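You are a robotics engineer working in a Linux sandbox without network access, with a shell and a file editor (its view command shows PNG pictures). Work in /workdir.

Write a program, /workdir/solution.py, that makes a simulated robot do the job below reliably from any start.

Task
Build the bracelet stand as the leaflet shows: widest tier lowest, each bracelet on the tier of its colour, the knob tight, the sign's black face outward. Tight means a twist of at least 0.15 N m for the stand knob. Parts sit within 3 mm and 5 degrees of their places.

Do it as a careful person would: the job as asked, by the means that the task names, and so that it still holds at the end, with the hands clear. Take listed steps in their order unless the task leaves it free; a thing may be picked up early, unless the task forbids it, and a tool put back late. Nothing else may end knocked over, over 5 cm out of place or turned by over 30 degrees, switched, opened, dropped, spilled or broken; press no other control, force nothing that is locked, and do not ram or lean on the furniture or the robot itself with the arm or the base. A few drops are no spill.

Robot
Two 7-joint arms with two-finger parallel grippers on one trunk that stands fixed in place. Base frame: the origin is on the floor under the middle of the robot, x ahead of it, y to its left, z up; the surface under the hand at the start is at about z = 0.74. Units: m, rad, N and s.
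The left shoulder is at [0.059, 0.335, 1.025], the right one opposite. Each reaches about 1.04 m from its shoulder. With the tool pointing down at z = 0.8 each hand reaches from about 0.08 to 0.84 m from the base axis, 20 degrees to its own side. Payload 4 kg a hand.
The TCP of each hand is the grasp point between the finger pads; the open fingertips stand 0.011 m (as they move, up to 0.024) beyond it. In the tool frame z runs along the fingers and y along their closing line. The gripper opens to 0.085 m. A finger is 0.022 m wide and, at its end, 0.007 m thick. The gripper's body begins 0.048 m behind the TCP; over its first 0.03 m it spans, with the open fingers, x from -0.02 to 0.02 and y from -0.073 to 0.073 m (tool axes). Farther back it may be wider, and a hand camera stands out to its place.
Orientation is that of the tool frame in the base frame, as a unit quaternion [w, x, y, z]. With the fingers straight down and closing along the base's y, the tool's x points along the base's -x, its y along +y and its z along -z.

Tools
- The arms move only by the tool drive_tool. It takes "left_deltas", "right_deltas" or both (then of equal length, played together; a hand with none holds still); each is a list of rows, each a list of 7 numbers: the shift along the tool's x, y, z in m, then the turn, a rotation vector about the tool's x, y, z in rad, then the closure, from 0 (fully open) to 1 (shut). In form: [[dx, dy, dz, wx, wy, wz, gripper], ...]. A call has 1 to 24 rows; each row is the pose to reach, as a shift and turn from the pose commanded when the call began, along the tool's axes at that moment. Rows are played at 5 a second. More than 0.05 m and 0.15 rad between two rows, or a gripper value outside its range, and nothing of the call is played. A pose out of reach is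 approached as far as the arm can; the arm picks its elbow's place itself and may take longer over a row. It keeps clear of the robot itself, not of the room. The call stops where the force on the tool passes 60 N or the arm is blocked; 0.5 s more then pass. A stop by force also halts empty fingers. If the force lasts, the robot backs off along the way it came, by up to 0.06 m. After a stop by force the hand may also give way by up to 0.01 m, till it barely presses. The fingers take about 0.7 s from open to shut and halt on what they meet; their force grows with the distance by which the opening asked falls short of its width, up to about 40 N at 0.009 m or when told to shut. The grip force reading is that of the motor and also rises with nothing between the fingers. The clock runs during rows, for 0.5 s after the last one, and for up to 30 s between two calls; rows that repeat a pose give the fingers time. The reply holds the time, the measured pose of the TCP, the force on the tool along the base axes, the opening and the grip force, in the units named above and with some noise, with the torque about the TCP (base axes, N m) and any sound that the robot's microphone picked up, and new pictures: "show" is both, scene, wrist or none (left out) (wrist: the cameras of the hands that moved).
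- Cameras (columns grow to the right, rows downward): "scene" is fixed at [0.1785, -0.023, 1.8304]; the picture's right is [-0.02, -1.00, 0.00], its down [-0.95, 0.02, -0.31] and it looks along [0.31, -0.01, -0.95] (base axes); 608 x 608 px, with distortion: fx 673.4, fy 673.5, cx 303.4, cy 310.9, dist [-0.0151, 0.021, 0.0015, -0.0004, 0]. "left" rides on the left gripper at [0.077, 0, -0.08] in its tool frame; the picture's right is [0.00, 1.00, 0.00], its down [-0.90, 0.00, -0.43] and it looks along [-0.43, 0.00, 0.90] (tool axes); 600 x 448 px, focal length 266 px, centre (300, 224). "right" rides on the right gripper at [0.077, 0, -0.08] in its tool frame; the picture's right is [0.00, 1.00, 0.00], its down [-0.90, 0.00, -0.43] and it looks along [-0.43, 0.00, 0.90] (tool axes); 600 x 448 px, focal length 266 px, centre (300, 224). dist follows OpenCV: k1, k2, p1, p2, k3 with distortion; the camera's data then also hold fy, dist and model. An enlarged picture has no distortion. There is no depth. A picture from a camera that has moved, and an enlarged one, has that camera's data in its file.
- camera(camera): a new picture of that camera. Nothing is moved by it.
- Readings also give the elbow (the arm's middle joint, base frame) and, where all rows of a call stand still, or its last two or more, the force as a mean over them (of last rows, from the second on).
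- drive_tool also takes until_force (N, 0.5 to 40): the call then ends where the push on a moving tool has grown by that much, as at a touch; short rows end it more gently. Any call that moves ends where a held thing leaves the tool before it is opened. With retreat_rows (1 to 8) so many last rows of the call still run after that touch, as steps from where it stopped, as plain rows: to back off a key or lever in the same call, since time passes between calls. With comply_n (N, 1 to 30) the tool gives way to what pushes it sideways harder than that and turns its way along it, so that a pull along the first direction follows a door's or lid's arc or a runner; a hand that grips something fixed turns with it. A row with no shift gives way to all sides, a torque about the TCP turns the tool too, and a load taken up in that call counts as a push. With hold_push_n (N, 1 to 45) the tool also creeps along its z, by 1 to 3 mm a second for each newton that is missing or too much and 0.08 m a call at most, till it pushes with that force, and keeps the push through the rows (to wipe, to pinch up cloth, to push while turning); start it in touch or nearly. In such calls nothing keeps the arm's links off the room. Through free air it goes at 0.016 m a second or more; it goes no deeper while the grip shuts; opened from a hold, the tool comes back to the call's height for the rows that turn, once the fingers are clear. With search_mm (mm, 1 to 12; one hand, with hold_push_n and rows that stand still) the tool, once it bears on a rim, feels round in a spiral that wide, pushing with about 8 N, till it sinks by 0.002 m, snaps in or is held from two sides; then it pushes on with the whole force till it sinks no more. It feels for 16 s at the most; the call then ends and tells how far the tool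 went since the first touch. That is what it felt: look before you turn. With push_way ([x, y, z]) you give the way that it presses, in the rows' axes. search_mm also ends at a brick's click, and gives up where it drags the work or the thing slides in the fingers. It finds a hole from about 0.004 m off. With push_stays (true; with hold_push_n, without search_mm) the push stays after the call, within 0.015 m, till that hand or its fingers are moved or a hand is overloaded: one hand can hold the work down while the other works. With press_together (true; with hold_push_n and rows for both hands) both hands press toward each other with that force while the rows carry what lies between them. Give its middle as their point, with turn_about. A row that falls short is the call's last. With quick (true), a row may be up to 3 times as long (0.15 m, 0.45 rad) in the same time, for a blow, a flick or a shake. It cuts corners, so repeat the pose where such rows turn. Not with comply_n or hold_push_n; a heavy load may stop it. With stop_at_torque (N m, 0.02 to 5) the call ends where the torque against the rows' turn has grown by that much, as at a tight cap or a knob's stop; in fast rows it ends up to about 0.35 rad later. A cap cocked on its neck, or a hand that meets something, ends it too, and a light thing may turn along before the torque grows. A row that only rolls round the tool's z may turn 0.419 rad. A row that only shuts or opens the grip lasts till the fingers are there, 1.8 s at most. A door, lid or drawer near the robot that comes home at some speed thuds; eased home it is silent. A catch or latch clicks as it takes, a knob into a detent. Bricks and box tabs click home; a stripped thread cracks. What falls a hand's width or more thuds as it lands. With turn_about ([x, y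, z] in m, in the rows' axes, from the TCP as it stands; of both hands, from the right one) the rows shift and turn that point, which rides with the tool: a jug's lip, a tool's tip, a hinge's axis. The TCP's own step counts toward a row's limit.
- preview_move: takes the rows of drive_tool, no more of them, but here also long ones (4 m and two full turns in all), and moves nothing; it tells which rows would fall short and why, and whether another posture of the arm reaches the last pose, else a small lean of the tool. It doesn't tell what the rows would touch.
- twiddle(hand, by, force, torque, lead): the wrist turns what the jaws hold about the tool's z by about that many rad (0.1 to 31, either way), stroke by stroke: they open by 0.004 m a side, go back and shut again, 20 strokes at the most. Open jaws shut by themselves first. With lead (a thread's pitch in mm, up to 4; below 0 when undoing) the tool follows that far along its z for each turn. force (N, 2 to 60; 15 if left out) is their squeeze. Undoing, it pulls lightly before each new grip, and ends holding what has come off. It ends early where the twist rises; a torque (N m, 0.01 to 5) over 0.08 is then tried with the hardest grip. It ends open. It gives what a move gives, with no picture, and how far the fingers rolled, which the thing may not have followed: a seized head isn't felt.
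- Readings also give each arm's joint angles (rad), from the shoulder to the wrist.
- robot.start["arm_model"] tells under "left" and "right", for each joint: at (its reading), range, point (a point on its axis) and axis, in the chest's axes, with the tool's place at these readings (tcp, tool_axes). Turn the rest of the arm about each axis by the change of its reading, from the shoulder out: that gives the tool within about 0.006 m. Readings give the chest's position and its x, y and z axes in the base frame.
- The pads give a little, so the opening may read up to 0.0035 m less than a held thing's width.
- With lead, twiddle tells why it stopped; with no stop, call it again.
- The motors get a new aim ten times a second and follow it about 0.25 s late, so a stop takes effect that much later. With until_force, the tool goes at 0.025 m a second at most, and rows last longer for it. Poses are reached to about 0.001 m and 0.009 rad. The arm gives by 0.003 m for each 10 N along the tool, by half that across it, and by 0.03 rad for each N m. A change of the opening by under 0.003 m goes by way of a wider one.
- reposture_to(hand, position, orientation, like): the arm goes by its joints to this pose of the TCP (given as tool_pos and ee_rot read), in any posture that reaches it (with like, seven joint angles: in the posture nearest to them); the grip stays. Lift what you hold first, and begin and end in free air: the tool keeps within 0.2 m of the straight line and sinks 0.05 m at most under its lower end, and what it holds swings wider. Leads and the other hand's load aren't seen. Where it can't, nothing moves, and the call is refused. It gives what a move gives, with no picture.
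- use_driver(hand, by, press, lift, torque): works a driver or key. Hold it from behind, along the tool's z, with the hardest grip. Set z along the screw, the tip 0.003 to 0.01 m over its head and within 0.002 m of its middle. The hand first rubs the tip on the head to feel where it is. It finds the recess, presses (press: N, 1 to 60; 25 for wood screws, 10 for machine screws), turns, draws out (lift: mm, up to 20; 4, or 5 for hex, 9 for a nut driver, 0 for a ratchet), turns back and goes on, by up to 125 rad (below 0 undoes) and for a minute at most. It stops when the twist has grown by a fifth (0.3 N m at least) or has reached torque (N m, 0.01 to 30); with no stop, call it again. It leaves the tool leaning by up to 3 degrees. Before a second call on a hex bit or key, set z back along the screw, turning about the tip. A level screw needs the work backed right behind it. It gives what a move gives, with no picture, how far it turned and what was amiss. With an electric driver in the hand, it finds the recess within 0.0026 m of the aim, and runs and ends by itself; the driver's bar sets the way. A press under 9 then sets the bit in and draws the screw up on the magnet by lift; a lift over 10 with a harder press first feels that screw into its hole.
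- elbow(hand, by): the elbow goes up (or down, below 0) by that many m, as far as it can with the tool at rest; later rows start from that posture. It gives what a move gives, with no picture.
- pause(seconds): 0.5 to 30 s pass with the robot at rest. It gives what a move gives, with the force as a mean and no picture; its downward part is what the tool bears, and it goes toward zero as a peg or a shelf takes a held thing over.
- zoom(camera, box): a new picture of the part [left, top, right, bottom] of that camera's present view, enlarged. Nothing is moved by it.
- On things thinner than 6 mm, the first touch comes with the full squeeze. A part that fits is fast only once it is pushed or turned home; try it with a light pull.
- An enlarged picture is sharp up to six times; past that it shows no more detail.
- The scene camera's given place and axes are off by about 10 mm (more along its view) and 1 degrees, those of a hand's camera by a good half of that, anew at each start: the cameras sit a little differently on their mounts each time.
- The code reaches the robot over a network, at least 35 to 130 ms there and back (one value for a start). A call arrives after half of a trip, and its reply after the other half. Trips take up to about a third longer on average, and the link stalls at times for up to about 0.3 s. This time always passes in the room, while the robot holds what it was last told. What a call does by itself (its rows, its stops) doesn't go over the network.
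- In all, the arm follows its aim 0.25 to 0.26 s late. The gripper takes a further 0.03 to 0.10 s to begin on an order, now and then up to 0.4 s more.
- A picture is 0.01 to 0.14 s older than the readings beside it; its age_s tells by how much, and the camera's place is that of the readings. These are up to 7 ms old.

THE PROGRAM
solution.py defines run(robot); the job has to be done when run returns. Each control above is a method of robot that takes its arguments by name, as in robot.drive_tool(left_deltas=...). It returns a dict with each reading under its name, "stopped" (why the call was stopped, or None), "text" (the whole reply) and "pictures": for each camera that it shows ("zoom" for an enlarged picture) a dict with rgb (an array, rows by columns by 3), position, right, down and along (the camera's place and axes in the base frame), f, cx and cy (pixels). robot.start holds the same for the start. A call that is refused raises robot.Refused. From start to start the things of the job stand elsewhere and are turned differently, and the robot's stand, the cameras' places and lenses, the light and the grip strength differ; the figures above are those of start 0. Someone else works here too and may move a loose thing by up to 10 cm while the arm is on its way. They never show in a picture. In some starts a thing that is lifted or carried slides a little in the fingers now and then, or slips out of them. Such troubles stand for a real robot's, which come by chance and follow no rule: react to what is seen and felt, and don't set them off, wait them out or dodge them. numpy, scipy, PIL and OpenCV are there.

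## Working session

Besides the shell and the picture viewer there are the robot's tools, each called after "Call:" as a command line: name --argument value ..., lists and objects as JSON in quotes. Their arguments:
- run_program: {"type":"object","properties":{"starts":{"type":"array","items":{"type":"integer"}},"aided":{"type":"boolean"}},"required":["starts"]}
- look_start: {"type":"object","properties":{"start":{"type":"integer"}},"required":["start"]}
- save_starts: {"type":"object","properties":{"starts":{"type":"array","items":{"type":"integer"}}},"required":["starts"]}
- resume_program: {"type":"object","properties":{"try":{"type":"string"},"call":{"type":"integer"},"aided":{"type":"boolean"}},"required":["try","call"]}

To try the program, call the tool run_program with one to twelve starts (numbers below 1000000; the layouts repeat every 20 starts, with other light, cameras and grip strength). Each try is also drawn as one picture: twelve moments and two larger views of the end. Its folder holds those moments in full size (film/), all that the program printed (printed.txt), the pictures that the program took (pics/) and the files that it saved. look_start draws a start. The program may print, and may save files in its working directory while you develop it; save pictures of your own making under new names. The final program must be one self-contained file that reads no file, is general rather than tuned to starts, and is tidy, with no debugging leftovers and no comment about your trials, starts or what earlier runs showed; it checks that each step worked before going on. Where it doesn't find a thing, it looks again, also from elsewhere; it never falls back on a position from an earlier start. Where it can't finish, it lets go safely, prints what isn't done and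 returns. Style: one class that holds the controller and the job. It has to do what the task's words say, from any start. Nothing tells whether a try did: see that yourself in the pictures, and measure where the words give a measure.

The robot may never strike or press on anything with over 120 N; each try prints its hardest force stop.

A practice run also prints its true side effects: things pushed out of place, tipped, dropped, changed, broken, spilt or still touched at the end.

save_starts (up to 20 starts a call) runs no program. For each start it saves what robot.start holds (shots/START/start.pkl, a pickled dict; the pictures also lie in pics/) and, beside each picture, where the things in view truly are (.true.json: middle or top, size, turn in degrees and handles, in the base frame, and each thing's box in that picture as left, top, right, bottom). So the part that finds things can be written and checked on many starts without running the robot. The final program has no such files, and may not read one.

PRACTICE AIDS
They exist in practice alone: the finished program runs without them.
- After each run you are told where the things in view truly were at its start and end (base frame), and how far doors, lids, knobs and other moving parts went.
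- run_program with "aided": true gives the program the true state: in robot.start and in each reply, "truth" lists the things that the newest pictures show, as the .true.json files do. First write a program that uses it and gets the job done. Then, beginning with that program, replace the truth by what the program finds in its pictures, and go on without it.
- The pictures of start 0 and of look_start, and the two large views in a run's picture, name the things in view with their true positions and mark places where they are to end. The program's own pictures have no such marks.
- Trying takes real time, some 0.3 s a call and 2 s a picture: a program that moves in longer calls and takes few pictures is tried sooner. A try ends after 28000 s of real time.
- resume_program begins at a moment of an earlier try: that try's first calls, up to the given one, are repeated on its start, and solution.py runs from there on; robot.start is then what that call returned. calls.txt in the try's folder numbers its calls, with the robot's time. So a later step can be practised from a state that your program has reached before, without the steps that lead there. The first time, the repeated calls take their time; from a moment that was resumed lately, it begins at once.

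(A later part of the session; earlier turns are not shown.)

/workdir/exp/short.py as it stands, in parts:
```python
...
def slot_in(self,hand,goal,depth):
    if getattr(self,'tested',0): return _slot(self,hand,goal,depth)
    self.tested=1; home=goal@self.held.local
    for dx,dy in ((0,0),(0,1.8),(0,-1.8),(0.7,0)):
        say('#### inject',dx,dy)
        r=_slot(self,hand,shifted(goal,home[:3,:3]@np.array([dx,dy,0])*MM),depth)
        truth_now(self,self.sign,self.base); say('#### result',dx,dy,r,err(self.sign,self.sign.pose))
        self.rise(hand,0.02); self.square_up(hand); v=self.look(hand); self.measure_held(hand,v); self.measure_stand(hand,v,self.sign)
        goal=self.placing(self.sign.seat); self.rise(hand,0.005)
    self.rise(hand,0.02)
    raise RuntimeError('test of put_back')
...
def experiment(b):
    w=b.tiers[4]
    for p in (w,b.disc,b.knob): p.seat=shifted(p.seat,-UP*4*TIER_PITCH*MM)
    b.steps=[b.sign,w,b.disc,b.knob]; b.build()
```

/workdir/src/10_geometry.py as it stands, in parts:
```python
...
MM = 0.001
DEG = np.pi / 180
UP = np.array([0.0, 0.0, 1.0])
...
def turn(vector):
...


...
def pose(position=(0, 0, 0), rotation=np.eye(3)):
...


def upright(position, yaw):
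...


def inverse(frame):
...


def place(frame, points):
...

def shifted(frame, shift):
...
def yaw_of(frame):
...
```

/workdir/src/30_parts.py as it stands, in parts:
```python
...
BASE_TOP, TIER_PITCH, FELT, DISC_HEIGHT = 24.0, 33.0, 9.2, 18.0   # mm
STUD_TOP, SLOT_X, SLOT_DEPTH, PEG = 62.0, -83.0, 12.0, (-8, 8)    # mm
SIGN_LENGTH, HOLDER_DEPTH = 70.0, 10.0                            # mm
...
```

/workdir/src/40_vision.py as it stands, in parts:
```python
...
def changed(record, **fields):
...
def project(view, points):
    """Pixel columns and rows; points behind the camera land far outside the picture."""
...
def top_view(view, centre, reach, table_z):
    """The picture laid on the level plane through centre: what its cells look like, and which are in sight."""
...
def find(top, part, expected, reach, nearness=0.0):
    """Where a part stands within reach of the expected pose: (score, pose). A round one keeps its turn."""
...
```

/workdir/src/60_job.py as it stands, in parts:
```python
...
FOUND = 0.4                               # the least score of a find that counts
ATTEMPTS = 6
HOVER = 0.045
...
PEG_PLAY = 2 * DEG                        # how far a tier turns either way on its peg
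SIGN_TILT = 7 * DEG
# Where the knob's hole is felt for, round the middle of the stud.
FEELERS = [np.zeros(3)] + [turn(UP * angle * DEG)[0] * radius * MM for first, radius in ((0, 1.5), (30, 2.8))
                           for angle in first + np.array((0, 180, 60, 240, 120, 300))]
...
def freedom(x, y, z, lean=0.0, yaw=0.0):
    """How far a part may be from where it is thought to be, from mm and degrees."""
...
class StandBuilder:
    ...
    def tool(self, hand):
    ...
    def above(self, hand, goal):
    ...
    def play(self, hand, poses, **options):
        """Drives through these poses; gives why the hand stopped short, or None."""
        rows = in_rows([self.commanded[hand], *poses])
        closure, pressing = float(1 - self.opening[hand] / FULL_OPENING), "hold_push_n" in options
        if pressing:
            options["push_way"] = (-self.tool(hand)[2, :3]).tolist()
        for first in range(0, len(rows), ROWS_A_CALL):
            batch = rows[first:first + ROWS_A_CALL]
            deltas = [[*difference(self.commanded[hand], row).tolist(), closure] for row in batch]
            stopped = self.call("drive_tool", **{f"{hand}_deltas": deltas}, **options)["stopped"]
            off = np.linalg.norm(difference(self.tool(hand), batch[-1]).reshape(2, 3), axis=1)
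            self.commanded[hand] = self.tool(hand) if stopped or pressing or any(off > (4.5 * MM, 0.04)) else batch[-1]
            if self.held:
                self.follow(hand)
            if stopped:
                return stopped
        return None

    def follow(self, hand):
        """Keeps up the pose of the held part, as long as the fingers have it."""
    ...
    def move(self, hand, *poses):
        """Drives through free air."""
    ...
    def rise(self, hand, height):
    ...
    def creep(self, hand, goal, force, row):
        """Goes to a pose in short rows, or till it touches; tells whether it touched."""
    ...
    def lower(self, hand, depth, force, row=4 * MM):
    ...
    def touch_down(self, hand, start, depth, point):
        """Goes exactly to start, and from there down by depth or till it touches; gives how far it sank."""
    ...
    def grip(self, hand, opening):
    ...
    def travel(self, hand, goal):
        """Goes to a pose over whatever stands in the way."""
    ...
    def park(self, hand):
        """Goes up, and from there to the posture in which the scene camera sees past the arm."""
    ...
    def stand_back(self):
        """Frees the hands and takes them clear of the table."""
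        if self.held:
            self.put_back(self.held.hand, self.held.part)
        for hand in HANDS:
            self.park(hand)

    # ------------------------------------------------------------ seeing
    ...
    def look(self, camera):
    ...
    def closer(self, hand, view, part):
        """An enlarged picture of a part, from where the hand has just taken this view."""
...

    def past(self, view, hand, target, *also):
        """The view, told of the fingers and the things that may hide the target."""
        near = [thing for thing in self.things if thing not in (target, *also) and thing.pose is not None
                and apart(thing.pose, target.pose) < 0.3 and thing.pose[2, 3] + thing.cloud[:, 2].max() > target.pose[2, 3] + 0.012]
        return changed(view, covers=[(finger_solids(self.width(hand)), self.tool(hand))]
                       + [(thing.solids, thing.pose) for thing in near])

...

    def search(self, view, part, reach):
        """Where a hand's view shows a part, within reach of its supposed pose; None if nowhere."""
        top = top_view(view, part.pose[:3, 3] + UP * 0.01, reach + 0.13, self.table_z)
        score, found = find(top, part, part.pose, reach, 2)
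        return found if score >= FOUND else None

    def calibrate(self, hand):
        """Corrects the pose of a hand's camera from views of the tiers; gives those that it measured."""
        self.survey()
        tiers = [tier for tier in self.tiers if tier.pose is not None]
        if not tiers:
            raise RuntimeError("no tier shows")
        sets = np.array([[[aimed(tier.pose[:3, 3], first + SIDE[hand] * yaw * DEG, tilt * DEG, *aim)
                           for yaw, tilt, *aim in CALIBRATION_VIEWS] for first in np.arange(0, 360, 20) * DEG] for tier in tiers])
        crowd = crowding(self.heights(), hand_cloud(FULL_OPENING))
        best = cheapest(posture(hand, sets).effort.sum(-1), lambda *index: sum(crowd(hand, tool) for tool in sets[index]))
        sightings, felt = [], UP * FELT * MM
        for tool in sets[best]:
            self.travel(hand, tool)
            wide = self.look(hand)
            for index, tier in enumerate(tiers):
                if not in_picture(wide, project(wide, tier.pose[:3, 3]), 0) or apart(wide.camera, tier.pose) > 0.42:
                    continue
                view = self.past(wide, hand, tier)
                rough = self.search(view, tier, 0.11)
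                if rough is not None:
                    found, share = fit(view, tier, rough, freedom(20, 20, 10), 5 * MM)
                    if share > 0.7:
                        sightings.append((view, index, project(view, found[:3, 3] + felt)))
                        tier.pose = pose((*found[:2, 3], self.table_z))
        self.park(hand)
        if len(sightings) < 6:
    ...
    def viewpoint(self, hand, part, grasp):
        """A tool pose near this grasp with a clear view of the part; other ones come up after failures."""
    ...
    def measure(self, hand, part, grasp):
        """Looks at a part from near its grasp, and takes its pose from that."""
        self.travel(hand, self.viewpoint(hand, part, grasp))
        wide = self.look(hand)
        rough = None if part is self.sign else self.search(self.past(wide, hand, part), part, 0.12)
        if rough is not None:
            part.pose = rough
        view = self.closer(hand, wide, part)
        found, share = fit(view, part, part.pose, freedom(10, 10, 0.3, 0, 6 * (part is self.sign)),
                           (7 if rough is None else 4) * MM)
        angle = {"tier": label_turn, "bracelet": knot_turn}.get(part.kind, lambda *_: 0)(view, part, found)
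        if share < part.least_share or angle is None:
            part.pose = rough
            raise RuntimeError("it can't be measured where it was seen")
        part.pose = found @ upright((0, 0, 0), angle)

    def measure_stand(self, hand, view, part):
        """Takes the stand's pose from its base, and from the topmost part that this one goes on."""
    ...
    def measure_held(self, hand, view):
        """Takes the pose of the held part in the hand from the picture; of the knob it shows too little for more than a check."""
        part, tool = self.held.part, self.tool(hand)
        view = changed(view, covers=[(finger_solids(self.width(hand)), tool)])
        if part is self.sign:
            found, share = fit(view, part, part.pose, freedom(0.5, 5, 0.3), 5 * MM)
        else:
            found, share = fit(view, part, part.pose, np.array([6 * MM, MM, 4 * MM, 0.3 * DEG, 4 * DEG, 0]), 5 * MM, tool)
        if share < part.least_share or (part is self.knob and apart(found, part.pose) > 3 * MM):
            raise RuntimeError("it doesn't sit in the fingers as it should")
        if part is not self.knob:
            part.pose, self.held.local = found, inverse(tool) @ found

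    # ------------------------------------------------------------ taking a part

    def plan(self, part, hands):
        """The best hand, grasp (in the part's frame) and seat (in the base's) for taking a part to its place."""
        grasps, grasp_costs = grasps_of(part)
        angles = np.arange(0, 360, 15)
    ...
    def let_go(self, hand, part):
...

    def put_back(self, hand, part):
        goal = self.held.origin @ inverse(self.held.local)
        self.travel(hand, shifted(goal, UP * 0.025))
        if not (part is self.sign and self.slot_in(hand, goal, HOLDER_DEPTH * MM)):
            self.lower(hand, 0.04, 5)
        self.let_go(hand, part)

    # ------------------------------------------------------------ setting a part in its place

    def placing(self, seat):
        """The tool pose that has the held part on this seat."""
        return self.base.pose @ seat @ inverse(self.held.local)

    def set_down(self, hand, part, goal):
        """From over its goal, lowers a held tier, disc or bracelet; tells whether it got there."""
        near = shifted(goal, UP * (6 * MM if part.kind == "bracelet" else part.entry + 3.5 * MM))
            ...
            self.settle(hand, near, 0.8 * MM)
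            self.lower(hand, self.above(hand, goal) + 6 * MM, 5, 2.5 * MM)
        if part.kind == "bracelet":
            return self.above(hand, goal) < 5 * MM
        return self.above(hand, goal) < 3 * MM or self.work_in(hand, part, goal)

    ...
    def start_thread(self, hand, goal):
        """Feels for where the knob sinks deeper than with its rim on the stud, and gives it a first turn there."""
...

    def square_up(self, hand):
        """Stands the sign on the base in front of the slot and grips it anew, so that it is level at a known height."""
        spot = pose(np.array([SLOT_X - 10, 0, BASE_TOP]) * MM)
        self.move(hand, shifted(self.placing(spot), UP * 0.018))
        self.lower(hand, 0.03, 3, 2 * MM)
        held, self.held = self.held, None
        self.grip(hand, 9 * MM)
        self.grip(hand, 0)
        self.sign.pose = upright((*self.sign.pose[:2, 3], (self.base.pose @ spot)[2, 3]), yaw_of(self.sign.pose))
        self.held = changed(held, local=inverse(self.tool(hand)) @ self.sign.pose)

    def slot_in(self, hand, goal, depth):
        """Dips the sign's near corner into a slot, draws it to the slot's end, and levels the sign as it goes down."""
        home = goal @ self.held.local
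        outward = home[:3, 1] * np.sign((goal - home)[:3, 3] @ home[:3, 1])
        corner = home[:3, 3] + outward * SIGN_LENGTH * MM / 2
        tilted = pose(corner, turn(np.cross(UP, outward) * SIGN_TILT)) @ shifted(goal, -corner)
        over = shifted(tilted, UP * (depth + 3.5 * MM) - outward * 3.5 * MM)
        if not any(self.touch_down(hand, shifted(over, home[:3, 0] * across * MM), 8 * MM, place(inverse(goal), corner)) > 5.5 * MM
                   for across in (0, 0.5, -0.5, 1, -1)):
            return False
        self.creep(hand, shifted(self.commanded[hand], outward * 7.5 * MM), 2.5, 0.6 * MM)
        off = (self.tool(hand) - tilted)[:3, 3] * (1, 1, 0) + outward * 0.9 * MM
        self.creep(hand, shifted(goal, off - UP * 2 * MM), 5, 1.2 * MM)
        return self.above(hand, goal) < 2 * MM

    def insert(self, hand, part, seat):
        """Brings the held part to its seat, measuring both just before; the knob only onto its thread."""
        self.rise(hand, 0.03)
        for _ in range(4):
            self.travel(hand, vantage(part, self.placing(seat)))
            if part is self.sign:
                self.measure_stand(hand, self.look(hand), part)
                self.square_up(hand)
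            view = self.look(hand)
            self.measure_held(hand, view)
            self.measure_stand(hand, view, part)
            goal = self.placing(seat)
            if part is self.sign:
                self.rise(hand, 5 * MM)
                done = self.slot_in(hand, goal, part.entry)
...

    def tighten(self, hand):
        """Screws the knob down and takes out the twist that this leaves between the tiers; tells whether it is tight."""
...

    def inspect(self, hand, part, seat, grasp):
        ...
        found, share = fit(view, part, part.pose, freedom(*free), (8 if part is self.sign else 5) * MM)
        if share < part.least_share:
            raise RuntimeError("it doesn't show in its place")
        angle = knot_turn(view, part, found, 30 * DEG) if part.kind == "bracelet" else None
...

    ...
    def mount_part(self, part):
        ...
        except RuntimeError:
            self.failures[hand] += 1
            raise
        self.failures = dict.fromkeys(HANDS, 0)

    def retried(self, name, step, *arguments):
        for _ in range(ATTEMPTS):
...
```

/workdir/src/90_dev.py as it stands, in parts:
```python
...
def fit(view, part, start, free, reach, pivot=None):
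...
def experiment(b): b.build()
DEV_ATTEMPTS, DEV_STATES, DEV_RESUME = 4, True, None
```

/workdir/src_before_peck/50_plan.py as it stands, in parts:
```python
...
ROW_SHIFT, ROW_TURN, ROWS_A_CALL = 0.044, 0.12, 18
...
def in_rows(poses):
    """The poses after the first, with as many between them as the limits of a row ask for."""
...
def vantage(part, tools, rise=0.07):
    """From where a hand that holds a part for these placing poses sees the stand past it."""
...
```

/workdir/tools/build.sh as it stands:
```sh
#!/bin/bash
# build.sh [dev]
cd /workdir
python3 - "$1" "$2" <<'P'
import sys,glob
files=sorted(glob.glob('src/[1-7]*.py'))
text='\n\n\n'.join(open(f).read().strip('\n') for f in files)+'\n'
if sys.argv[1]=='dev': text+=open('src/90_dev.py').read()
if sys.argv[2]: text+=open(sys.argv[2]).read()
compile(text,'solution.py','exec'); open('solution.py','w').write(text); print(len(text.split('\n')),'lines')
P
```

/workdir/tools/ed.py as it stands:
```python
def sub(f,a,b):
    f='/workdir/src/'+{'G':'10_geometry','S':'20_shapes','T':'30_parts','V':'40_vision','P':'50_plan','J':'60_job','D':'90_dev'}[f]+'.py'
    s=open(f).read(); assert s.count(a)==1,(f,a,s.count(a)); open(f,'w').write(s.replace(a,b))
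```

View /tmp/v3.png

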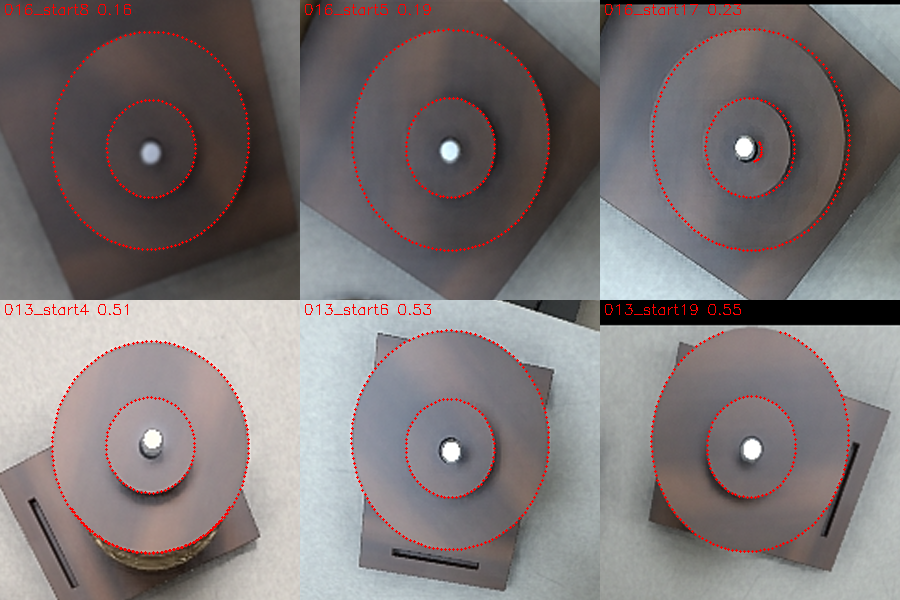

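```bash
cd /workdir && cat > /tmp/e3.py <<'E'
exec(open('/workdir/tools/ed.py').read())
def between(a,b,new):
    old=open('/workdir/src/60_job.py').read(); i=old.index(a); j=old.index(b,i); sub('J',old[i:j],new)
sub('J','''        for first in range(0, len(rows), ROWS_A_CALL):
            batch = rows[first:first + ROWS_A_CALL]
''','''        while rows:
            batch = rows[:ROWS_A_CALL]
''')
sub('J','''            if stopped:
                return stopped
        return None
''','''            if stopped:
                return stopped
            rows = in_rows([self.commanded[hand], *rows[ROWS_A_CALL:]])
        return None
''')
between('    def search(self','    def calibrate(self','''    def search(self, view, part, free):
        """Fits a part in a hand's view, at its supposed pose or where its colours show near that: (pose, share)."""
        top = top_view(view, part.pose[:3, 3] + UP * 0.01, 0.25, self.table_z)
        starts = (find(top, part, part.pose, 0.115, 2)[1], part.pose)
        return max((fit(view, part, start, free, 6 * MM) for start in starts), key=lambda result: result[1])

''')
between('                view = self.past(wide, hand, tier)','        self.park(hand)\n        if len(sightings)','''                found, share = self.search(self.past(wide, hand, tier), tier, freedom(20, 20, 10))
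                if share > 0.7:
                    sightings.append((wide, index, project(wide, found[:3, 3] + felt)))
                    tier.pose = pose((*found[:2, 3], self.table_z))
''')
between('        rough = None if part is self.sign','        part.pose = found @ upright((0, 0, 0), angle)','''        free = freedom(10, 10, 0.3, 0, 6 * (part is self.sign))
        rough, _ = self.search(self.past(wide, hand, part), part, free)
        view = self.closer(hand, wide, changed(part, pose=rough))
        found, share = fit(view, part, rough, free, 4 * MM)
        angle = {"tier": label_turn, "bracelet": knot_turn}.get(part.kind, lambda *_: 0)(view, part, found)
        if share < part.least_share or angle is None:
            raise RuntimeError("it can't be measured where it was seen")
''')
sub('J','''    def past(self, view, hand, target, *also):''','''    def past(self, view, hand, target):''')
sub('J','''if thing not in (target, *also) and''','''if thing.name != target.name and''')
between('''        if part is self.sign:
            found, share = fit(view, part, part.pose, freedom(0.5, 5, 0.3)''','        if share < part.least_share or (part is self.knob','''        found, share = fit(view, part, part.pose, np.array([6 * MM, MM, 4 * MM, 0.3 * DEG, 4 * DEG, 0]), 5 * MM, tool)
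''')
between('    def put_back(self','    # ------------------------------------------------------------ setting','''    def put_back(self, hand, part):
        origin = self.held.origin
        goal = origin @ inverse(self.held.local)
        self.travel(hand, shifted(goal, UP * 0.025))
        if not (part is self.sign and self.slot_in(hand, goal, HOLDER_DEPTH * MM)):
            self.lower(hand, 0.04, 5)
        self.let_go(hand, part)
        part.pose = origin

''')
between('    def square_up(self','    def tighten(self','''    def square_up(self, hand):
        """Stands the sign on the base in front of the slot and grips it anew, so that it is level at a known height."""
        spot = pose(np.array([SLOT_X - 10, 0, BASE_TOP]) * MM)
        held, goal = self.held, self.placing(spot)
        self.move(hand, shifted(goal, UP * 0.035))
        self.lower(hand, 0.045, 3, 2 * MM)
        self.held = None
        self.grip(hand, 11 * MM)
        self.move(hand, shifted(self.commanded[hand], -UP * self.above(hand, goal)))
        self.grip(hand, 0)
        standing = self.tool(hand) @ held.local
        level = upright((*standing[:2, 3], (self.base.pose @ spot)[2, 3]), yaw_of(standing))
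        self.held = changed(held, local=inverse(self.tool(hand)) @ level)

    def slot_in(self, hand, goal, depth):
        """Dips the sign's near corner into a slot, draws it to the slot's end, and levels the sign as it goes down."""
        home = goal @ self.held.local
        outward = home[:3, 1] * np.sign((goal - home)[:3, 3] @ home[:3, 1])
        corner = home[:3, 3] + outward * SIGN_LENGTH * MM / 2
        tilted = pose(corner, turn(np.cross(UP, outward) * SIGN_TILT)) @ shifted(goal, -corner)
        starts = [shifted(tilted, UP * (depth + 4 * MM) + (across * home[:3, 0] - inward * outward) * MM)
                  for inward in (7, 16) for across in (0, 0.5, -0.5, 1, -1, 1.5, -1.5)]
        if not any(self.touch_down(hand, start, 9 * MM, place(inverse(goal), corner)) > 6.5 * MM for start in starts):
            return False
        self.creep(hand, shifted(self.commanded[hand], outward * 0.021), 2.5, 0.6 * MM)
        off = (self.tool(hand) - tilted)[:3, 3] * (1, 1, 0) + outward * 0.8 * MM
        self.creep(hand, shifted(goal, off - UP * 2 * MM), 5, 1.2 * MM)
        return self.above(hand, goal) < 2 * MM

    def insert(self, hand, part, seat):
        """Brings the held part to its seat, measuring both just before; the knob only onto its thread."""
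        for _ in range(4):
            self.lower(hand, -0.025, 20)
            self.travel(hand, vantage(part, self.placing(seat)))
            view = self.look(hand)
            if part is self.sign:
                self.measure_stand(hand, view, part)
                self.square_up(hand)
                self.measure_stand(hand, self.look(hand), part)
                self.rise(hand, 6 * MM)
                done = self.slot_in(hand, self.placing(seat), part.entry)
            else:
                self.measure_held(hand, view)
                self.measure_stand(hand, view, part)
                goal = self.placing(seat)
                self.move(hand, shifted(goal, UP * (part.entry + 0.018)))
                done = self.start_thread(hand, goal) if part is self.knob else self.set_down(hand, part, goal)
            if done:
                return
            self.rise(hand, part.entry)
        raise RuntimeError("it won't go into its place")

''')
between('        if part.kind == "bracelet":\n            self.travel(hand, self.viewpoint','        if share < part.least_share:\n            raise RuntimeError("it doesn\'t show','''        if part is self.sign:
            part.pose = self.base.pose @ seat
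        if part.kind in ("bracelet", "sign"):
            self.travel(hand, self.viewpoint(hand, part, part.pose @ grasp))
        elif part is not self.knob:
            self.travel(hand, vantage(part, part.pose @ grasp))
        view = self.look(hand)
        if part is self.sign:
            self.measure_stand(hand, view, part)
            part.pose = self.base.pose @ seat
        view = self.past(view, hand, part) if part.kind in ("tier", "disc") else self.closer(hand, view, part)
        free = {"sign": (0.5, 1, 6, 3), "knob": (1.5, 1.5, 5), "bracelet": (5, 5, 1, 1)}.get(part.kind, (5, 5, 5, 3))
        found, share = fit(view, part, part.pose, freedom(*free), 5 * MM)
''')
sub('J','''            self.failures[hand] += 1
            raise
''','''            self.failures[hand] += 1
            if sum(self.failures.values()) % 3 == 0:
                part.pose = None
            raise
''')
sub('J','ATTEMPTS = 6','ATTEMPTS = 8')
sub('J','SIGN_TILT = 7 * DEG','SIGN_TILT = 8 * DEG')
sub('D','DEV_ATTEMPTS, DEV_STATES, DEV_RESUME = 4,','DEV_ATTEMPTS, DEV_STATES, DEV_RESUME = 5,')
E
python3 /tmp/e3.py
python3 - <<'E'
s=open('/workdir/exp/short.py').read()
s=s.replace("((0,0),(0,1.8),(0,-1.8),(0.7,0))","((0,0),(0,5),(0,-5))").replace("b.steps=[b.sign","b.disc.least_share=0.1\n    b.steps=[b.sign")
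s=s.replace("self.rise(hand,0.02); self.square_up(hand); v=self.look(hand); self.measure_held(hand,v); self.measure_stand(hand,v,self.sign)","self.rise(hand,0.02); self.square_up(hand); self.measure_stand(hand,self.look(hand),self.sign)")
open('/workdir/exp/short.py','w').write(s)
E
tools/build.sh dev exp/short.py
```

```text
1606 lines
```

Call:
run_program --starts '[4,8,10,17]' --aided true

```text
start 4: the program ran to its end; ended at 1096 s after 505 calls; force stops 0; side effects: none; picture: runs/017_start4/film.png
truly, at the start (base frame, m): stand base middle [0.413, -0.097, 0.757], turned 90.0 degrees; purple tier middle [0.298, 0.22, 0.761], turned 0.0 degrees; purple sample bracelet middle [0.423, -0.482, 0.749], turned 175.0 degrees; teal tier middle [0.44, -0.3, 0.761], turned -1.0 degrees; teal sample bracelet middle [0.269, -0.127, 0.749], turned 73.0 degrees; yellow tier middle [0.366, 0.042, 0.761], turned -71.0 degrees; yellow sample bracelet middle [0.293, -0.3, 0.749], turned 94.0 degrees; pink tier middle [0.285, -0.442, 0.761], turned -157.0 degrees; pink sample bracelet middle [0.411, 0.201, 0.749], turned 85.0 degrees; white tier middle [0.575, 0.183, 0.771], turned 67.0 degrees; white sample bracelet middle [0.544, -0.435, 0.749], turned -153.0 degrees; top disc middle [0.575, -0.321, 0.749], turned 15.0 degrees; size sign middle [0.558, -0.025, 0.77], turned -90.0 degrees; stand knob middle [0.496, -0.213, 0.75], turned 6.0 degrees; red buckle socket middle [0.521, -0.573, 0.746], turned -175.0 degrees; thumb nut middle [0.613, -0.58, 0.747], turned -90.0 degrees
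truly, at the end (base frame, m): stand base middle [0.448, -0.085, 0.757], turned 83.0 degrees; purple tier middle [0.298, 0.22, 0.761], turned 0.0 degrees; purple sample bracelet middle [0.423, -0.482, 0.749], turned 175.0 degrees; teal tier middle [0.44, -0.3, 0.761], turned -1.0 degrees; teal sample bracelet middle [0.269, -0.127, 0.749], turned 73.0 degrees; yellow tier middle [0.366, 0.042, 0.761], turned -71.0 degrees; yellow sample bracelet middle [0.293, -0.3, 0.749], turned 94.0 degrees; pink tier middle [0.285, -0.442, 0.761], turned -157.0 degrees; pink sample bracelet middle [0.411, 0.201, 0.749], turned 85.0 degrees; white tier middle [0.578, 0.186, 0.771], turned 72.0 degrees; white sample bracelet middle [0.544, -0.435, 0.749], turned -153.0 degrees; top disc middle [0.575, -0.321, 0.749], turned 15.0 degrees; size sign middle [0.512, -0.093, 0.778], turned 83.0 degrees; stand knob middle [0.496, -0.213, 0.75], turned 6.0 degrees; red buckle socket middle [0.521, -0.573, 0.746], turned -175.0 degrees
sign: test of put_back
white tier: it won't go into its place
white tier: it won't go into its place
white tier: it doesn't sit in the fingers as it should
white tier: it won't go into its place
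white tier: it doesn't sit in the fingers as it should
Stopped: gave up on the white tier. Not done: white tier, top disc, knob

start 8: the program ran to its end; ended at 726 s after 319 calls; force stops 0; side effects: none; picture: runs/017_start8/film.png
truly, at the start (base frame, m): stand base middle [0.444, -0.05, 0.757], turned -90.0 degrees; purple tier middle [0.431, 0.15, 0.761], turned 68.0 degrees; purple sample bracelet middle [0.494, -0.389, 0.749], turned -162.0 degrees; teal tier middle [0.476, -0.25, 0.761], turned -103.0 degrees; teal sample bracelet middle [0.296, -0.02, 0.749], turned -77.0 degrees; yellow tier middle [0.722, 0.274, 0.761], turned -108.0 degrees; yellow sample bracelet middle [0.329, -0.213, 0.749], turned 82.0 degrees; pink tier middle [0.336, -0.349, 0.761], turned 88.0 degrees; pink sample bracelet middle [0.595, 0.321, 0.749], turned 168.0 degrees; white tier middle [0.576, 0.203, 0.771], turned -173.0 degrees; white sample bracelet middle [0.645, -0.293, 0.749], turned 56.0 degrees; top disc middle [0.645, -0.141, 0.749], turned -3.0 degrees; size sign middle [0.608, 0.025, 0.77], turned -90.0 degrees; stand knob middle [0.561, -0.079, 0.75], turned 111.0 degrees; red buckle socket middle [0.571, -0.523, 0.746], turned -175.0 degrees; thumb nut middle [0.663, -0.53, 0.747], turned -90.0 degrees
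truly, at the end (base frame, m): stand base middle [0.444, -0.05, 0.757], turned -90.0 degrees; purple tier middle [0.431, 0.15, 0.761], turned 68.0 degrees; purple sample bracelet middle [0.494, -0.389, 0.749], turned -162.0 degrees; teal tier middle [0.476, -0.25, 0.761], turned -103.0 degrees; teal sample bracelet middle [0.296, -0.02, 0.749], turned -77.0 degrees; yellow tier middle [0.722, 0.274, 0.761], turned -108.0 degrees; yellow sample bracelet middle [0.329, -0.213, 0.749], turned 82.0 degrees; pink tier middle [0.336, -0.349, 0.761], turned 88.0 degrees; pink sample bracelet middle [0.595, 0.321, 0.749], turned 168.0 degrees; white tier middle [0.463, -0.05, 0.795], turned 178.0 degrees; white sample bracelet middle [0.645, -0.293, 0.749], turned 56.0 degrees; top disc middle [0.462, -0.05, 0.806], turned 24.0 degrees; size sign middle [0.38, -0.05, 0.778], turned -90.0 degrees; stand knob middle [0.463, -0.05, 0.825], turned 73.0 degrees; red buckle socket middle [0.571, -0.523, 0.746], turned -175.0 degrees
sign: test of put_back
The stand is built.

start 10: the program ran to its end; ended at 725 s after 307 calls; force stops 0; side effects: none; picture: runs/017_start10/film.png
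truly, at the start (base frame, m): stand base middle [0.494, 0.0, 0.757], turned -90.0 degrees; purple tier middle [0.403, 0.302, 0.761], turned 50.0 degrees; purple sample bracelet middle [0.541, -0.289, 0.749], turned 131.0 degrees; teal tier middle [0.526, -0.148, 0.761], turned -91.0 degrees; teal sample bracelet middle [0.422, 0.161, 0.749], turned 89.0 degrees; yellow tier middle [0.553, 0.171, 0.761], turned -86.0 degrees; yellow sample bracelet middle [0.344, -0.171, 0.749], turned -21.0 degrees; pink tier middle [0.39, -0.391, 0.761], turned 93.0 degrees; pink sample bracelet middle [0.554, 0.306, 0.749], turned 53.0 degrees; white tier middle [0.684, 0.251, 0.771], turned 116.0 degrees; white sample bracelet middle [0.678, -0.291, 0.749], turned 118.0 degrees; top disc middle [0.674, -0.089, 0.749], turned 67.0 degrees; size sign middle [0.658, 0.075, 0.77], turned -90.0 degrees; stand knob middle [0.359, -0.034, 0.75], turned -5.0 degrees; red buckle socket middle [0.621, -0.473, 0.746], turned -175.0 degrees; bracelet stand leaflet middle [0.871, 0.001, 0.873], turned -92.0 degrees
truly, at the end (base frame, m): stand base middle [0.494, 0.001, 0.757], turned -91.0 degrees; purple tier middle [0.403, 0.302, 0.761], turned 50.0 degrees; purple sample bracelet middle [0.541, -0.289, 0.749], turned 131.0 degrees; teal tier middle [0.526, -0.148, 0.761], turned -91.0 degrees; teal sample bracelet middle [0.422, 0.161, 0.749], turned 89.0 degrees; yellow tier middle [0.553, 0.171, 0.761], turned -86.0 degrees; yellow sample bracelet middle [0.344, -0.171, 0.749], turned -21.0 degrees; pink tier middle [0.39, -0.391, 0.761], turned 93.0 degrees; pink sample bracelet middle [0.554, 0.306, 0.749], turned 53.0 degrees; white tier middle [0.513, 0.001, 0.795], turned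 87.0 degrees; white sample bracelet middle [0.678, -0.291, 0.749], turned 118.0 degrees; top disc middle [0.513, 0.001, 0.806], turned 79.0 degrees; size sign middle [0.43, 0.001, 0.778], turned -91.0 degrees; stand knob middle [0.513, 0.001, 0.825], turned -47.0 degrees
sign: test of put_back
The stand is built.

start 17: the program ran to its end; ended at 791 s after 472 calls; force stops 0; side effects: none; picture: runs/017_start17/film.png
truly, at the start (base frame, m): stand base middle [0.513, -0.051, 0.757], turned -84.0 degrees; purple tier middle [0.355, 0.19, 0.761], turned 127.0 degrees; purple sample bracelet middle [0.525, -0.376, 0.749], turned -94.0 degrees; teal tier middle [0.487, -0.246, 0.761], turned -75.0 degrees; teal sample bracelet middle [0.348, 0.039, 0.749], turned 47.0 degrees; yellow tier middle [0.519, 0.107, 0.761], turned -126.0 degrees; yellow sample bracelet middle [0.362, -0.202, 0.749], turned -79.0 degrees; pink tier middle [0.387, -0.43, 0.761], turned 157.0 degrees; pink sample bracelet middle [0.558, 0.258, 0.749], turned -70.0 degrees; white tier middle [0.698, 0.255, 0.771], turned -175.0 degrees; white sample bracelet middle [0.695, -0.385, 0.749], turned 167.0 degrees; top disc middle [0.674, -0.2, 0.749], turned 95.0 degrees; size sign middle [0.658, 0.025, 0.77], turned -90.0 degrees; stand knob middle [0.653, -0.282, 0.75], turned 144.0 degrees; red buckle socket middle [0.621, -0.523, 0.746], turned -175.0 degrees; thumb nut middle [0.713, -0.53, 0.747], turned -90.0 degrees
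truly, at the end (base frame, m): stand base middle [0.514, -0.052, 0.757], turned -83.0 degrees; purple tier middle [0.355, 0.19, 0.761], turned 127.0 degrees; purple sample bracelet middle [0.525, -0.376, 0.749], turned -94.0 degrees; teal tier middle [0.487, -0.246, 0.761], turned -75.0 degrees; teal sample bracelet middle [0.348, 0.039, 0.749], turned 47.0 degrees; yellow tier middle [0.519, 0.107, 0.761], turned -126.0 degrees; yellow sample bracelet middle [0.362, -0.202, 0.749], turned -79.0 degrees; pink tier middle [0.387, -0.43, 0.761], turned 157.0 degrees; pink sample bracelet middle [0.558, 0.258, 0.749], turned -70.0 degrees; white tier middle [0.533, -0.05, 0.795], turned -172.0 degrees; white sample bracelet middle [0.695, -0.385, 0.749], turned 167.0 degrees; top disc middle [0.532, -0.049, 0.806], turned 109.0 degrees; size sign middle [0.45, -0.059, 0.778], turned -84.0 degrees; stand knob middle [0.632, -0.231, 0.753], turned 154.0 degrees
sign: test of put_back
knob: the stand isn't where it was
knob: it slipped out of the fingers
knob: the stand isn't where it was
knob: the fingers didn't close on it
knob: it doesn't sit in the fingers as it should
Stopped: gave up on the knob. Not done: knob
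```

```bash
cd /workdir; for s in 4 8 10 17; do echo $s $(grep -h -E 'slot_in|touch_down|start_thread' runs/017_start$s/dev.txt | awk '{ if ($3=="touch_down") printf "%s ", $5; else printf "%s:%s(%s) ", $3, $4, $8}'); grep -h -E '== (sign|knob)|torque test|knob inject|truth knob|twiddle' runs/017_start$s/dev.txt | cut -c1-200; done; echo; grep adjust runs/017_start4/dev.txt | cut -c1-150;  grep -A24 'begin white' runs/017_start4/dev.txt | head -25 | grep -v -E 'settle|creep' | cut -c1-140
```

```text
4 4.4 8.8 slot_in:True(0.3]) 5.0 5.1 4.5 5.1 9.6 slot_in:True(0.3]) 9.5 slot_in:True(-0.5]) 7.7 slot_in:False(6.1]) 5.7 4.7 8.3 slot_in:True(-0.0])
 220  417.3 inspect == sign True 0.23 seen [0.0 -0.7 -0.8] [0.1 -0.0 0.0] TRUE off seat [0.0 -1.0 0.0] yaw 0 tilt 0; base [394 -97]
8 8.6 slot_in:True(0.2]) 8.4 slot_in:True(0.2]) 10.2 slot_in:True(-0.2]) 5.6 9.6 slot_in:True(-0.4]) 9.6 slot_in:True(-0.1]) 3.6 3.5 4.1 3.5 3.4 6.8 start_thread:True(7.0])
 190  346.1 inspect == sign True 0.05 seen [0.1 0.1 -0.1] [0.2 0.6 0.0] TRUE off seat [0.0 0.0 0.0] yaw 0 tilt 0; base [463 -50]
 269  492.5 #### knob inject [0.7 -1.2 -0.0]
 300  591.9    twiddle says: fingers rolled: 15.01 | strokes: 6
 301  663.4    twiddle says: fingers rolled: 15.708 | strokes: 6
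 302  702.7    twiddle says: fingers rolled: 5.55 | strokes: 4 | stopped: the twist at the wrist rose to the torque asked for
 309  710.7    truth knob [0.463, -0.05, 0.825] yaw 75.0 tilt 0; white tier [0.463, -0.05, 0.795] yaw 180.0 tilt 0; base [0.444, -0.05, 0.757] yaw -90.0 tilt 0;
 311  714.2 #### torque test stopped in row 8 (left hand): the torque grew by the amount asked; the commanded pose is now the measured one [0.01 0.01 0.08]
 312  714.2    truth knob [0.463, -0.05, 0.826] yaw 73.0 tilt 0; white tier [0.463, -0.05, 0.795] yaw 177.0 tilt 0; base [0.444, -0.05, 0.757] yaw -90.0 tilt 0;
 317  717.6 inspect == knob True 0.37 seen [1.1 0.1 0.6] [0.0 0.0 15.0] TRUE off seat [0.0 0.0 0.0] yaw -2 tilt 0; base [463 -50]
10 9.7 slot_in:True(0.1]) 4.6 4.6 9.2 slot_in:True(0.5]) 8.6 slot_in:True(0.3]) 8.9 slot_in:True(-0.2]) 9.8 slot_in:True(-0.3]) 3.2 3.3 6.7 start_thread:True(7.4])
 188  357.4 inspect == sign True 0.31 seen [-0.1 -0.4 1.1] [-0.2 -0.2 0.0] TRUE off seat [0.0 -1.1 0.0] yaw 0 tilt 0; base [513 1]
 264  498.6 #### knob inject [-0.6 -0.7 0.0]
 288  591.0    twiddle says: fingers rolled: 16.581 | strokes: 6
 289  662.9    twiddle says: fingers rolled: 15.708 | strokes: 6
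 290  700.4    twiddle says: fingers rolled: 4.259 | strokes: 4 | stopped: the twist at the wrist rose to the torque asked for
 297  708.6    truth knob [0.513, 0.001, 0.825] yaw -45.0 tilt 0; white tier [0.513, 0.001, 0.795] yaw 89.0 tilt 0; base [0.494, 0.001, 0.757] yaw -91.0 tilt 0;
 299  711.6 #### torque test stopped in row 8 (right hand): the torque grew by the amount asked; the commanded pose is now the measured one [0.00 0.01 0.12]
 300  711.6    truth knob [0.513, 0.001, 0.825] yaw -47.0 tilt 0; white tier [0.513, 0.001, 0.795] yaw 87.0 tilt 0; base [0.494, 0.001, 0.757] yaw -91.0 tilt 0;
 305  714.8 inspect == knob True 0.37 seen [0.1 -0.6 -1.3] [0.0 0.0 15.0] TRUE off seat [-0.1 0.3 0.0] yaw -1 tilt 0; base [513 1]
17 9.7 slot_in:True(-0.3]) 7.8 slot_in:True(-0.2]) 9.5 slot_in:False(5.0]) 8.0 slot_in:True(0.1]) 10.9 slot_in:False(5.2]) 3.7 10.2 slot_in:True(0.8]) 3.7 4.4 3.2 4.0 3.5 4.4 4.1 3.3 3.3 4.1 3.4 4.2 3.7 3.4 start_thread:False(11.1])
 225  382.6 inspect == sign True 0.20 seen [0.1 0.6 -0.5] [-0.3 0.7 -0.0] TRUE off seat [-0.4 0.9 0.0] yaw -1 tilt 0; base [533 -50]
 382  677.6 #### knob inject [0.5 0.4 0.0]

  30   88.4    adjust [-2.16 -4.46 -0.21] [0.08 0.18 0.25] z 0.7495 px [1.22 0.09 0.03 0.47 0.12 0.07 0.51 0.04 0.15 0.09 0.14 0.32]
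  55  147.9    adjust [2.69 2.64 3.32] [-0.48 0.49 0.19] z 0.7494 px [0.09 0.24 0.11 0.36 0.08 1.51 0.29 0.21 0.38 0.20 0.10]
  57  149.3    adjust [2.98 -19.23 8.98] [0.93 0.32 -0.98] z 0.7495 px [0.01 0.05 0.04 0.02 0.01]
 222  431.1 ==== begin white tier cpu 64 real 665
 224  432.2 survey off: [('base', 36), ('sign holder', 107), ('sign', 130)] clutter 2058
 224  432.2 plan white tier: left yaw 40 lean 0 seat 0
 227  442.3    fit white tier pic 227 share 0.92 moved [0.5 1.0 -0.1] err[-0.5 -0.0 0.1] yaw+23.0 tilt 0/0
 227  442.3    fit white tier pic 227 share 0.92 moved [0.5 1.0 -0.1] err[-0.5 -0.0 0.1] yaw+23.0 tilt 0/0
 228  442.3    fit white tier pic 228 share 0.96 moved [0.1 -0.1 0.0] err[-0.4 -0.1 0.1] yaw+23.0 tilt 0/0
 228  442.3 measure white tier err[-0.4 -0.1 0.1] yaw-0.3 tilt 0/0
 228  442.3 plan white tier: left yaw 47 lean 0 seat 0
 231  447.5    fit white tier pic 231 share 0.99 moved [-0.2 0.1 -0.1] err[-0.5 -0.0 0.0] yaw-0.3 tilt 0/0
 235  452.6 grip left [574.4 181.4 777.0] w34.8 F[0.8 0.3 -0.1] gf 30
 239  459.0    fit white tier pic 239 share 0.96 moved [0.4 0.8 0.3] err[-0.6 0.7 0.1] yaw+0.7 tilt 1/0
 239  459.0 measure_held local [-1.2 0.5 36.4] lean 0.6
 239  459.0    fit base pic 239 share 0.63 moved [2.0 -4.6 0.0] err[38.0 0.4 -0.1] yaw-179.9 tilt 0/0
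 243  467.9    drive_tool says: stopped in row 10 (left hand): the torque grew by the amount asked; the commanded pose is now the measured o
 245  487.3    drive_tool says: the left tool went since the first touch: [0.0012, -0.0004, 0.0007]
 246  488.5 work_in False off [7.3 -4.4 35.2]
 246  488.5 set_down False off [7.3 -4.4 35.2]
 251  494.9    fit white tier pic 251 share 0.85 moved [0.7 1.2 2.8] err[-0.8 1.1 1.8] yaw-7.0 tilt 1/1
 251  494.9 measure_held local [-2.7 0.4 33.2] lean 1.2
```

```bash
cd /workdir && sed -n '/begin knob/,$p' runs/017_start17/dev.txt | grep -v -E 'settle|creep|plan' | cut -c1-130 | awk '/touch_down/{printf "%s ", $5; next} {print}' | head -48
```

```text
 287  493.2 ==== begin knob cpu 86 real 789
 289  494.3 survey off: [('base', 40), ('sign holder', 224), ('sign', 125), ('white tier', 40), ('top disc', 40)] clutter 4346
 292  505.0    fit knob pic 292 share 0.76 moved [-1.0 0.5 -0.0] err[-0.0 0.5 -0.1] yaw+6.0 tilt 0/0
 292  505.0    fit knob pic 292 share 0.76 moved [-1.0 0.5 -0.0] err[-0.0 0.5 -0.1] yaw+6.0 tilt 0/0
 293  505.0    fit knob pic 293 share 0.79 moved [0.3 -0.3 -0.0] err[0.3 0.2 -0.1] yaw+6.0 tilt 0/0
 293  505.0 measure knob err[0.3 0.2 -0.1] yaw+6.0 tilt 0/0
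 296  510.0    fit knob pic 296 share 0.68 moved [-0.1 0.3 -0.0] err[0.1 0.5 -0.1] yaw+6.0 tilt 0/0
 299  514.0 grip right [652.6 -281.9 769.2] w27.6 F[0.7 -0.4 -0.3] gf 22
 303  520.1    fit knob pic 303 share 0.91 moved [0.6 -0.1 -1.5] err[0.5 0.2 -0.9] yaw+5.7 tilt 1/0
 303  520.1 measure_held local [-0.3 0.0 29.3] lean 0.2
 303  520.1    fit base pic 303 share 1.00 moved [2.4 -2.4 0.3] err[-38.5 -4.7 -0.1] yaw+179.8 tilt 0/0
 303  520.1    fit top disc pic 303 share 0.09 moved [1.7 -0.0 0.0] err[-35.9 -5.5 -0.1] yaw+2.8 tilt 0/0
 303  520.1 !! measure_stand the stand isn't where it was
 306  527.4 grip right [653.4 -281.4 769.0] w48.2 F[0.0 -0.4 -0.1] gf 0
 309  535.8 ==== begin knob cpu 94 real 857
 311  536.8 survey off: [('base', 40), ('sign holder', 224), ('sign', 125), ('white tier', 40), ('top disc', 40)] clutter 4295
 314  547.6    fit knob pic 314 share 0.74 moved [-0.1 -0.3 -0.0] err[0.2 -1.1 -0.1] yaw+6.0 tilt 0/0
 314  547.6    fit knob pic 314 share 0.74 moved [-0.1 -0.3 -0.0] err[0.2 -1.1 -0.1] yaw+6.0 tilt 0/0
 315  547.6    fit knob pic 315 share 0.81 moved [0.3 0.7 -0.0] err[0.5 -0.5 -0.1] yaw+6.0 tilt 0/0
 315  547.6 measure knob err[0.5 -0.5 -0.1] yaw+6.0 tilt 0/0
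 318  552.8    fit knob pic 318 share 0.67 moved [-0.1 0.5 -0.0] err[0.4 -0.0 -0.1] yaw+6.0 tilt 0/0
 321  557.0 grip right [654.1 -282.2 770.1] w28.0 F[0.0 0.3 1.0] gf 22
 323  561.7    drive_tool says: stopped in row 9 (right hand): the held thing left the tool; the commanded pose is now the measure
 323  561.7 !! play it slipped out of the fingers
 325  568.2 ==== begin knob cpu 101 real 901
 327  569.3 survey off: [('base', 40), ('sign holder', 224), ('sign', 125), ('white tier', 40), ('top disc', 40), ('knob', 7)] clu
 330  580.2    fit knob pic 330 share 0.67 moved [0.4 -0.6 -0.0] err[-0.6 0.4 7.6] yaw-1.0 tilt 0/52
 330  580.2    fit knob pic 330 share 0.62 moved [0.4 1.4 -0.0] err[-0.6 0.4 7.6] yaw-1.0 tilt 0/52
 331  580.2    fit knob pic 331 share 0.62 moved [0.0 0.3 -0.0] err[-0.6 0.7 7.6] yaw-1.0 tilt 0/52
 331  580.2 measure knob err[-0.6 0.7 7.6] yaw-1.0 tilt 0/52
 334  585.1    fit knob pic 334 share 0.65 moved [0.9 -1.4 -0.0] err[0.4 -0.7 7.6] yaw-1.0 tilt 0/52
 337  589.1 grip right [630.3 -232.3 769.2] w28.3 F[0.4 -1.0 0.2] gf 22
 341  595.0    fit knob pic 341 share 0.65 moved [2.0 -1.1 0.6] err[0.9 -1.5 8.9] yaw-1.2 tilt 0/53
 341  595.0 measure_held local [-0.2 0.0 29.6] lean 0.2
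 341  595.0    fit base pic 341 share 1.00 moved [2.8 -2.2 0.1] err[-38.0 -4.5 -0.2] yaw+179.6 tilt 0/0
 341  595.0    fit top disc pic 341 share 0.05 moved [0.7 0.4 -0.0] err[-36.5 -4.7 -0.2] yaw+2.6 tilt 0/0
 341  595.0 !! measure_stand the stand isn't where it was
 344  602.5 grip right [630.0 -232.4 769.3] w47.2 F[-0.8 0.0 0.2] gf 0
 347  611.5 ==== begin knob cpu 110 real 962
 349  612.5 survey off: [('base', 40), ('sign holder', 224), ('sign', 125), ('white tier', 40), ('top disc', 40), ('knob', 7)] clu
 352  623.9    fit knob pic 352 share 0.61 moved [0.5 0.3 -0.0] err[-0.1 0.0 7.6] yaw-2.0 tilt 0/52
 352  623.9    fit knob pic 352 share 0.61 moved [0.5 0.3 -0.0] err[-0.1 0.0 7.6] yaw-2.0 tilt 0/52
 353  623.9    fit knob pic 353 share 0.61 moved [0.1 0.0 -0.0] err[0.0 0.1 7.6] yaw-2.0 tilt 0/52
 353  623.9 measure knob err[0.0 0.1 7.6] yaw-2.0 tilt 0/52
 356  628.8    fit knob pic 356 share 0.71 moved [0.2 -0.8 -0.0] err[0.2 -0.8 7.6] yaw-2.0 tilt 0/52
 359  632.9 grip right [631.0 -231.3 769.1] w29.1 F[0.0 -0.6 0.6] gf 22
 360  633.9 grip right [631.0 -231.3 769.2] w47.3 F[-0.7 -0.2 -0.1] gf 0
 361  635.0 !! pick the fingers didn't close on it
```

```bash
cd /workdir && for s in 17 4; do grep -B4 'slot_in False' runs/017_start$s/dev.txt | grep -v settle| cut -c1-130; done; grep -A2 -h 'touch_down sank \(7\|8\|9\|10\)' runs/017_start{8,10,17}/dev.txt | grep -v '^--' | awk '/touch_down/{printf "\n%s ",$1;next}{printf "%s %s %s %s F%s %s %s | ",$4,$6,$7,$8,$10,$11,$12}' | cut -c1-140; python3 tools/events.py 013 2>/dev/null | head -14 | cut -c1-170
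```

```text
 137  254.4 creep False right [454.5 -96.4 807.0] w4.4 F[-0.5 0.0 0.3]
 137  254.4 touch_down sank 9.5 off [-0.3 0.8]
 138  256.3 creep True right [454.8 -99.0 807.8] w4.4 F[-1.0 0.1 0.6]
 139  257.8 creep True right [454.9 -96.2 805.7] w4.9 F[-3.2 -1.1 0.2]
 139  257.8 slot_in False off [0.1 1.4 5.0]
--
 191  338.8 creep False left [446.5 -27.3 804.8] w4.6 F[-2.2 0.0 0.5]
 191  338.8 touch_down sank 10.9 off [0.4 -0.4]
 192  340.0 creep True left [446.3 -26.9 805.6] w4.6 F[-1.2 -0.2 -0.1]
 193  341.4 creep True left [446.4 -27.9 805.2] w4.6 F[-0.6 0.1 -0.3]
 193  341.4 slot_in False off [0.5 -1.3 5.2]
 158  315.8 creep False right [558.0 -56.1 796.7] w4.5 F[-0.9 -0.2 1.7]
 158  315.8 touch_down sank 7.7 off [-0.5 0.9]
 159  317.6 creep True right [557.9 -58.8 796.5] w4.5 F[0.8 -2.0 2.4]
 160  319.0 creep True right [557.4 -58.3 796.5] w4.5 F[0.5 -0.2 0.3]
 160  319.0 slot_in False off [-0.8 -1.2 6.1]

93 True [380.2 -10.4 807.5] FF[0.0 -0.7 0.0] | True [381.0 -16.5 800.5] FF[-0.9 -0.4 1.0] | 
110 True [379.7 -10.7 806.8] FF[-0.3 -0.6 0.7] | True [380.2 -17.0 799.9] FF[-0.1 2.0 -0.2] | 
126 True [379.8 -10.0 806.2] FF[0.8 -0.7 0.1] | False [380.7 -16.6 799.6] FF[0.3 1.5 2.4] | 
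148 True [608.4 64.3 796.4] FF[-1.4 -0.1 -0.6] | False [608.8 58.5 791.6] FF[-1.3 1.2 4.0] | 
182 True [380.7 -89.5 806.1] FF[-1.0 0.6 -0.5] | True [380.5 -84.1 800.1] FF[-1.3 2.1 0.4] | 
86 True [429.6 39.1 806.8] FF[-0.8 -1.0 0.2] | False [430.3 32.7 801.2] FF[1.0 -0.7 1.9] | 
110 True [429.7 40.2 808.0] FF[-0.6 -0.4 -0.4] | True [429.9 34.5 801.4] FF[-0.7 -0.6 1.0] | 
127 True [430.5 40.4 808.1] FF[-1.4 -0.4 0.6] | True [430.8 35.4 801.4] FF[0.5 0.1 1.5] | 
144 True [657.7 114.4 798.5] FF[1.4 -1.8 -0.3] | False [657.9 108.0 793.4] FF[-0.8 -2.4 2.6] | 
180 True [429.1 -38.4 807.4] FF[-0.1 -0.2 0.7] | True [429.6 -33.2 801.1] FF[-0.3 1.8 0.9] | 
93 True [453.9 -97.9 807.1] FF[-0.4 0.5 0.2] | True [453.3 -92.3 800.3] FF[-0.4 2.4 0.9] | 
116 True [454.1 -99.3 808.2] FF[-0.3 0.6 -0.6] | True [454.6 -93.9 800.1] FF[0.2 0.7 0.9] | 
137 True [454.8 -99.0 807.8] FF[-1.0 0.1 0.6] | True [454.9 -96.2 805.7] FF[-3.2 -1.1 0.2] | 
156 True [657.4 -14.2 797.5] FF[-0.8 1.0 0.2] | False [658.2 -8.0 793.2] FF[-0.3 2.3 3.0] | 
191 True [446.3 -26.9 805.6] FF[-1.2 -0.2 -0.1] | True [446.4 -27.9 805.2] FF[-0.6 0.1 -0.3] | 
216 True [446.0 -25.5 806.8] FF[-0.5 -1.6 -1.1] | True [446.9 -30.2 800.7] FF[0.1 -0.3 1.7] | 
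013_start10 418 <thud>
013_start11 11 yellow tier 71mm
013_start12 
013_start13 
013_start18 433 <thud>
013_start19 
013_start4 61 purple tier 17mm; 62 purple tier 63mm; 464 <left>
013_start5 
013_start6 408 stand knob 85mm
013_start7 447 long post 20mm
013_start8 
013_start9 
```

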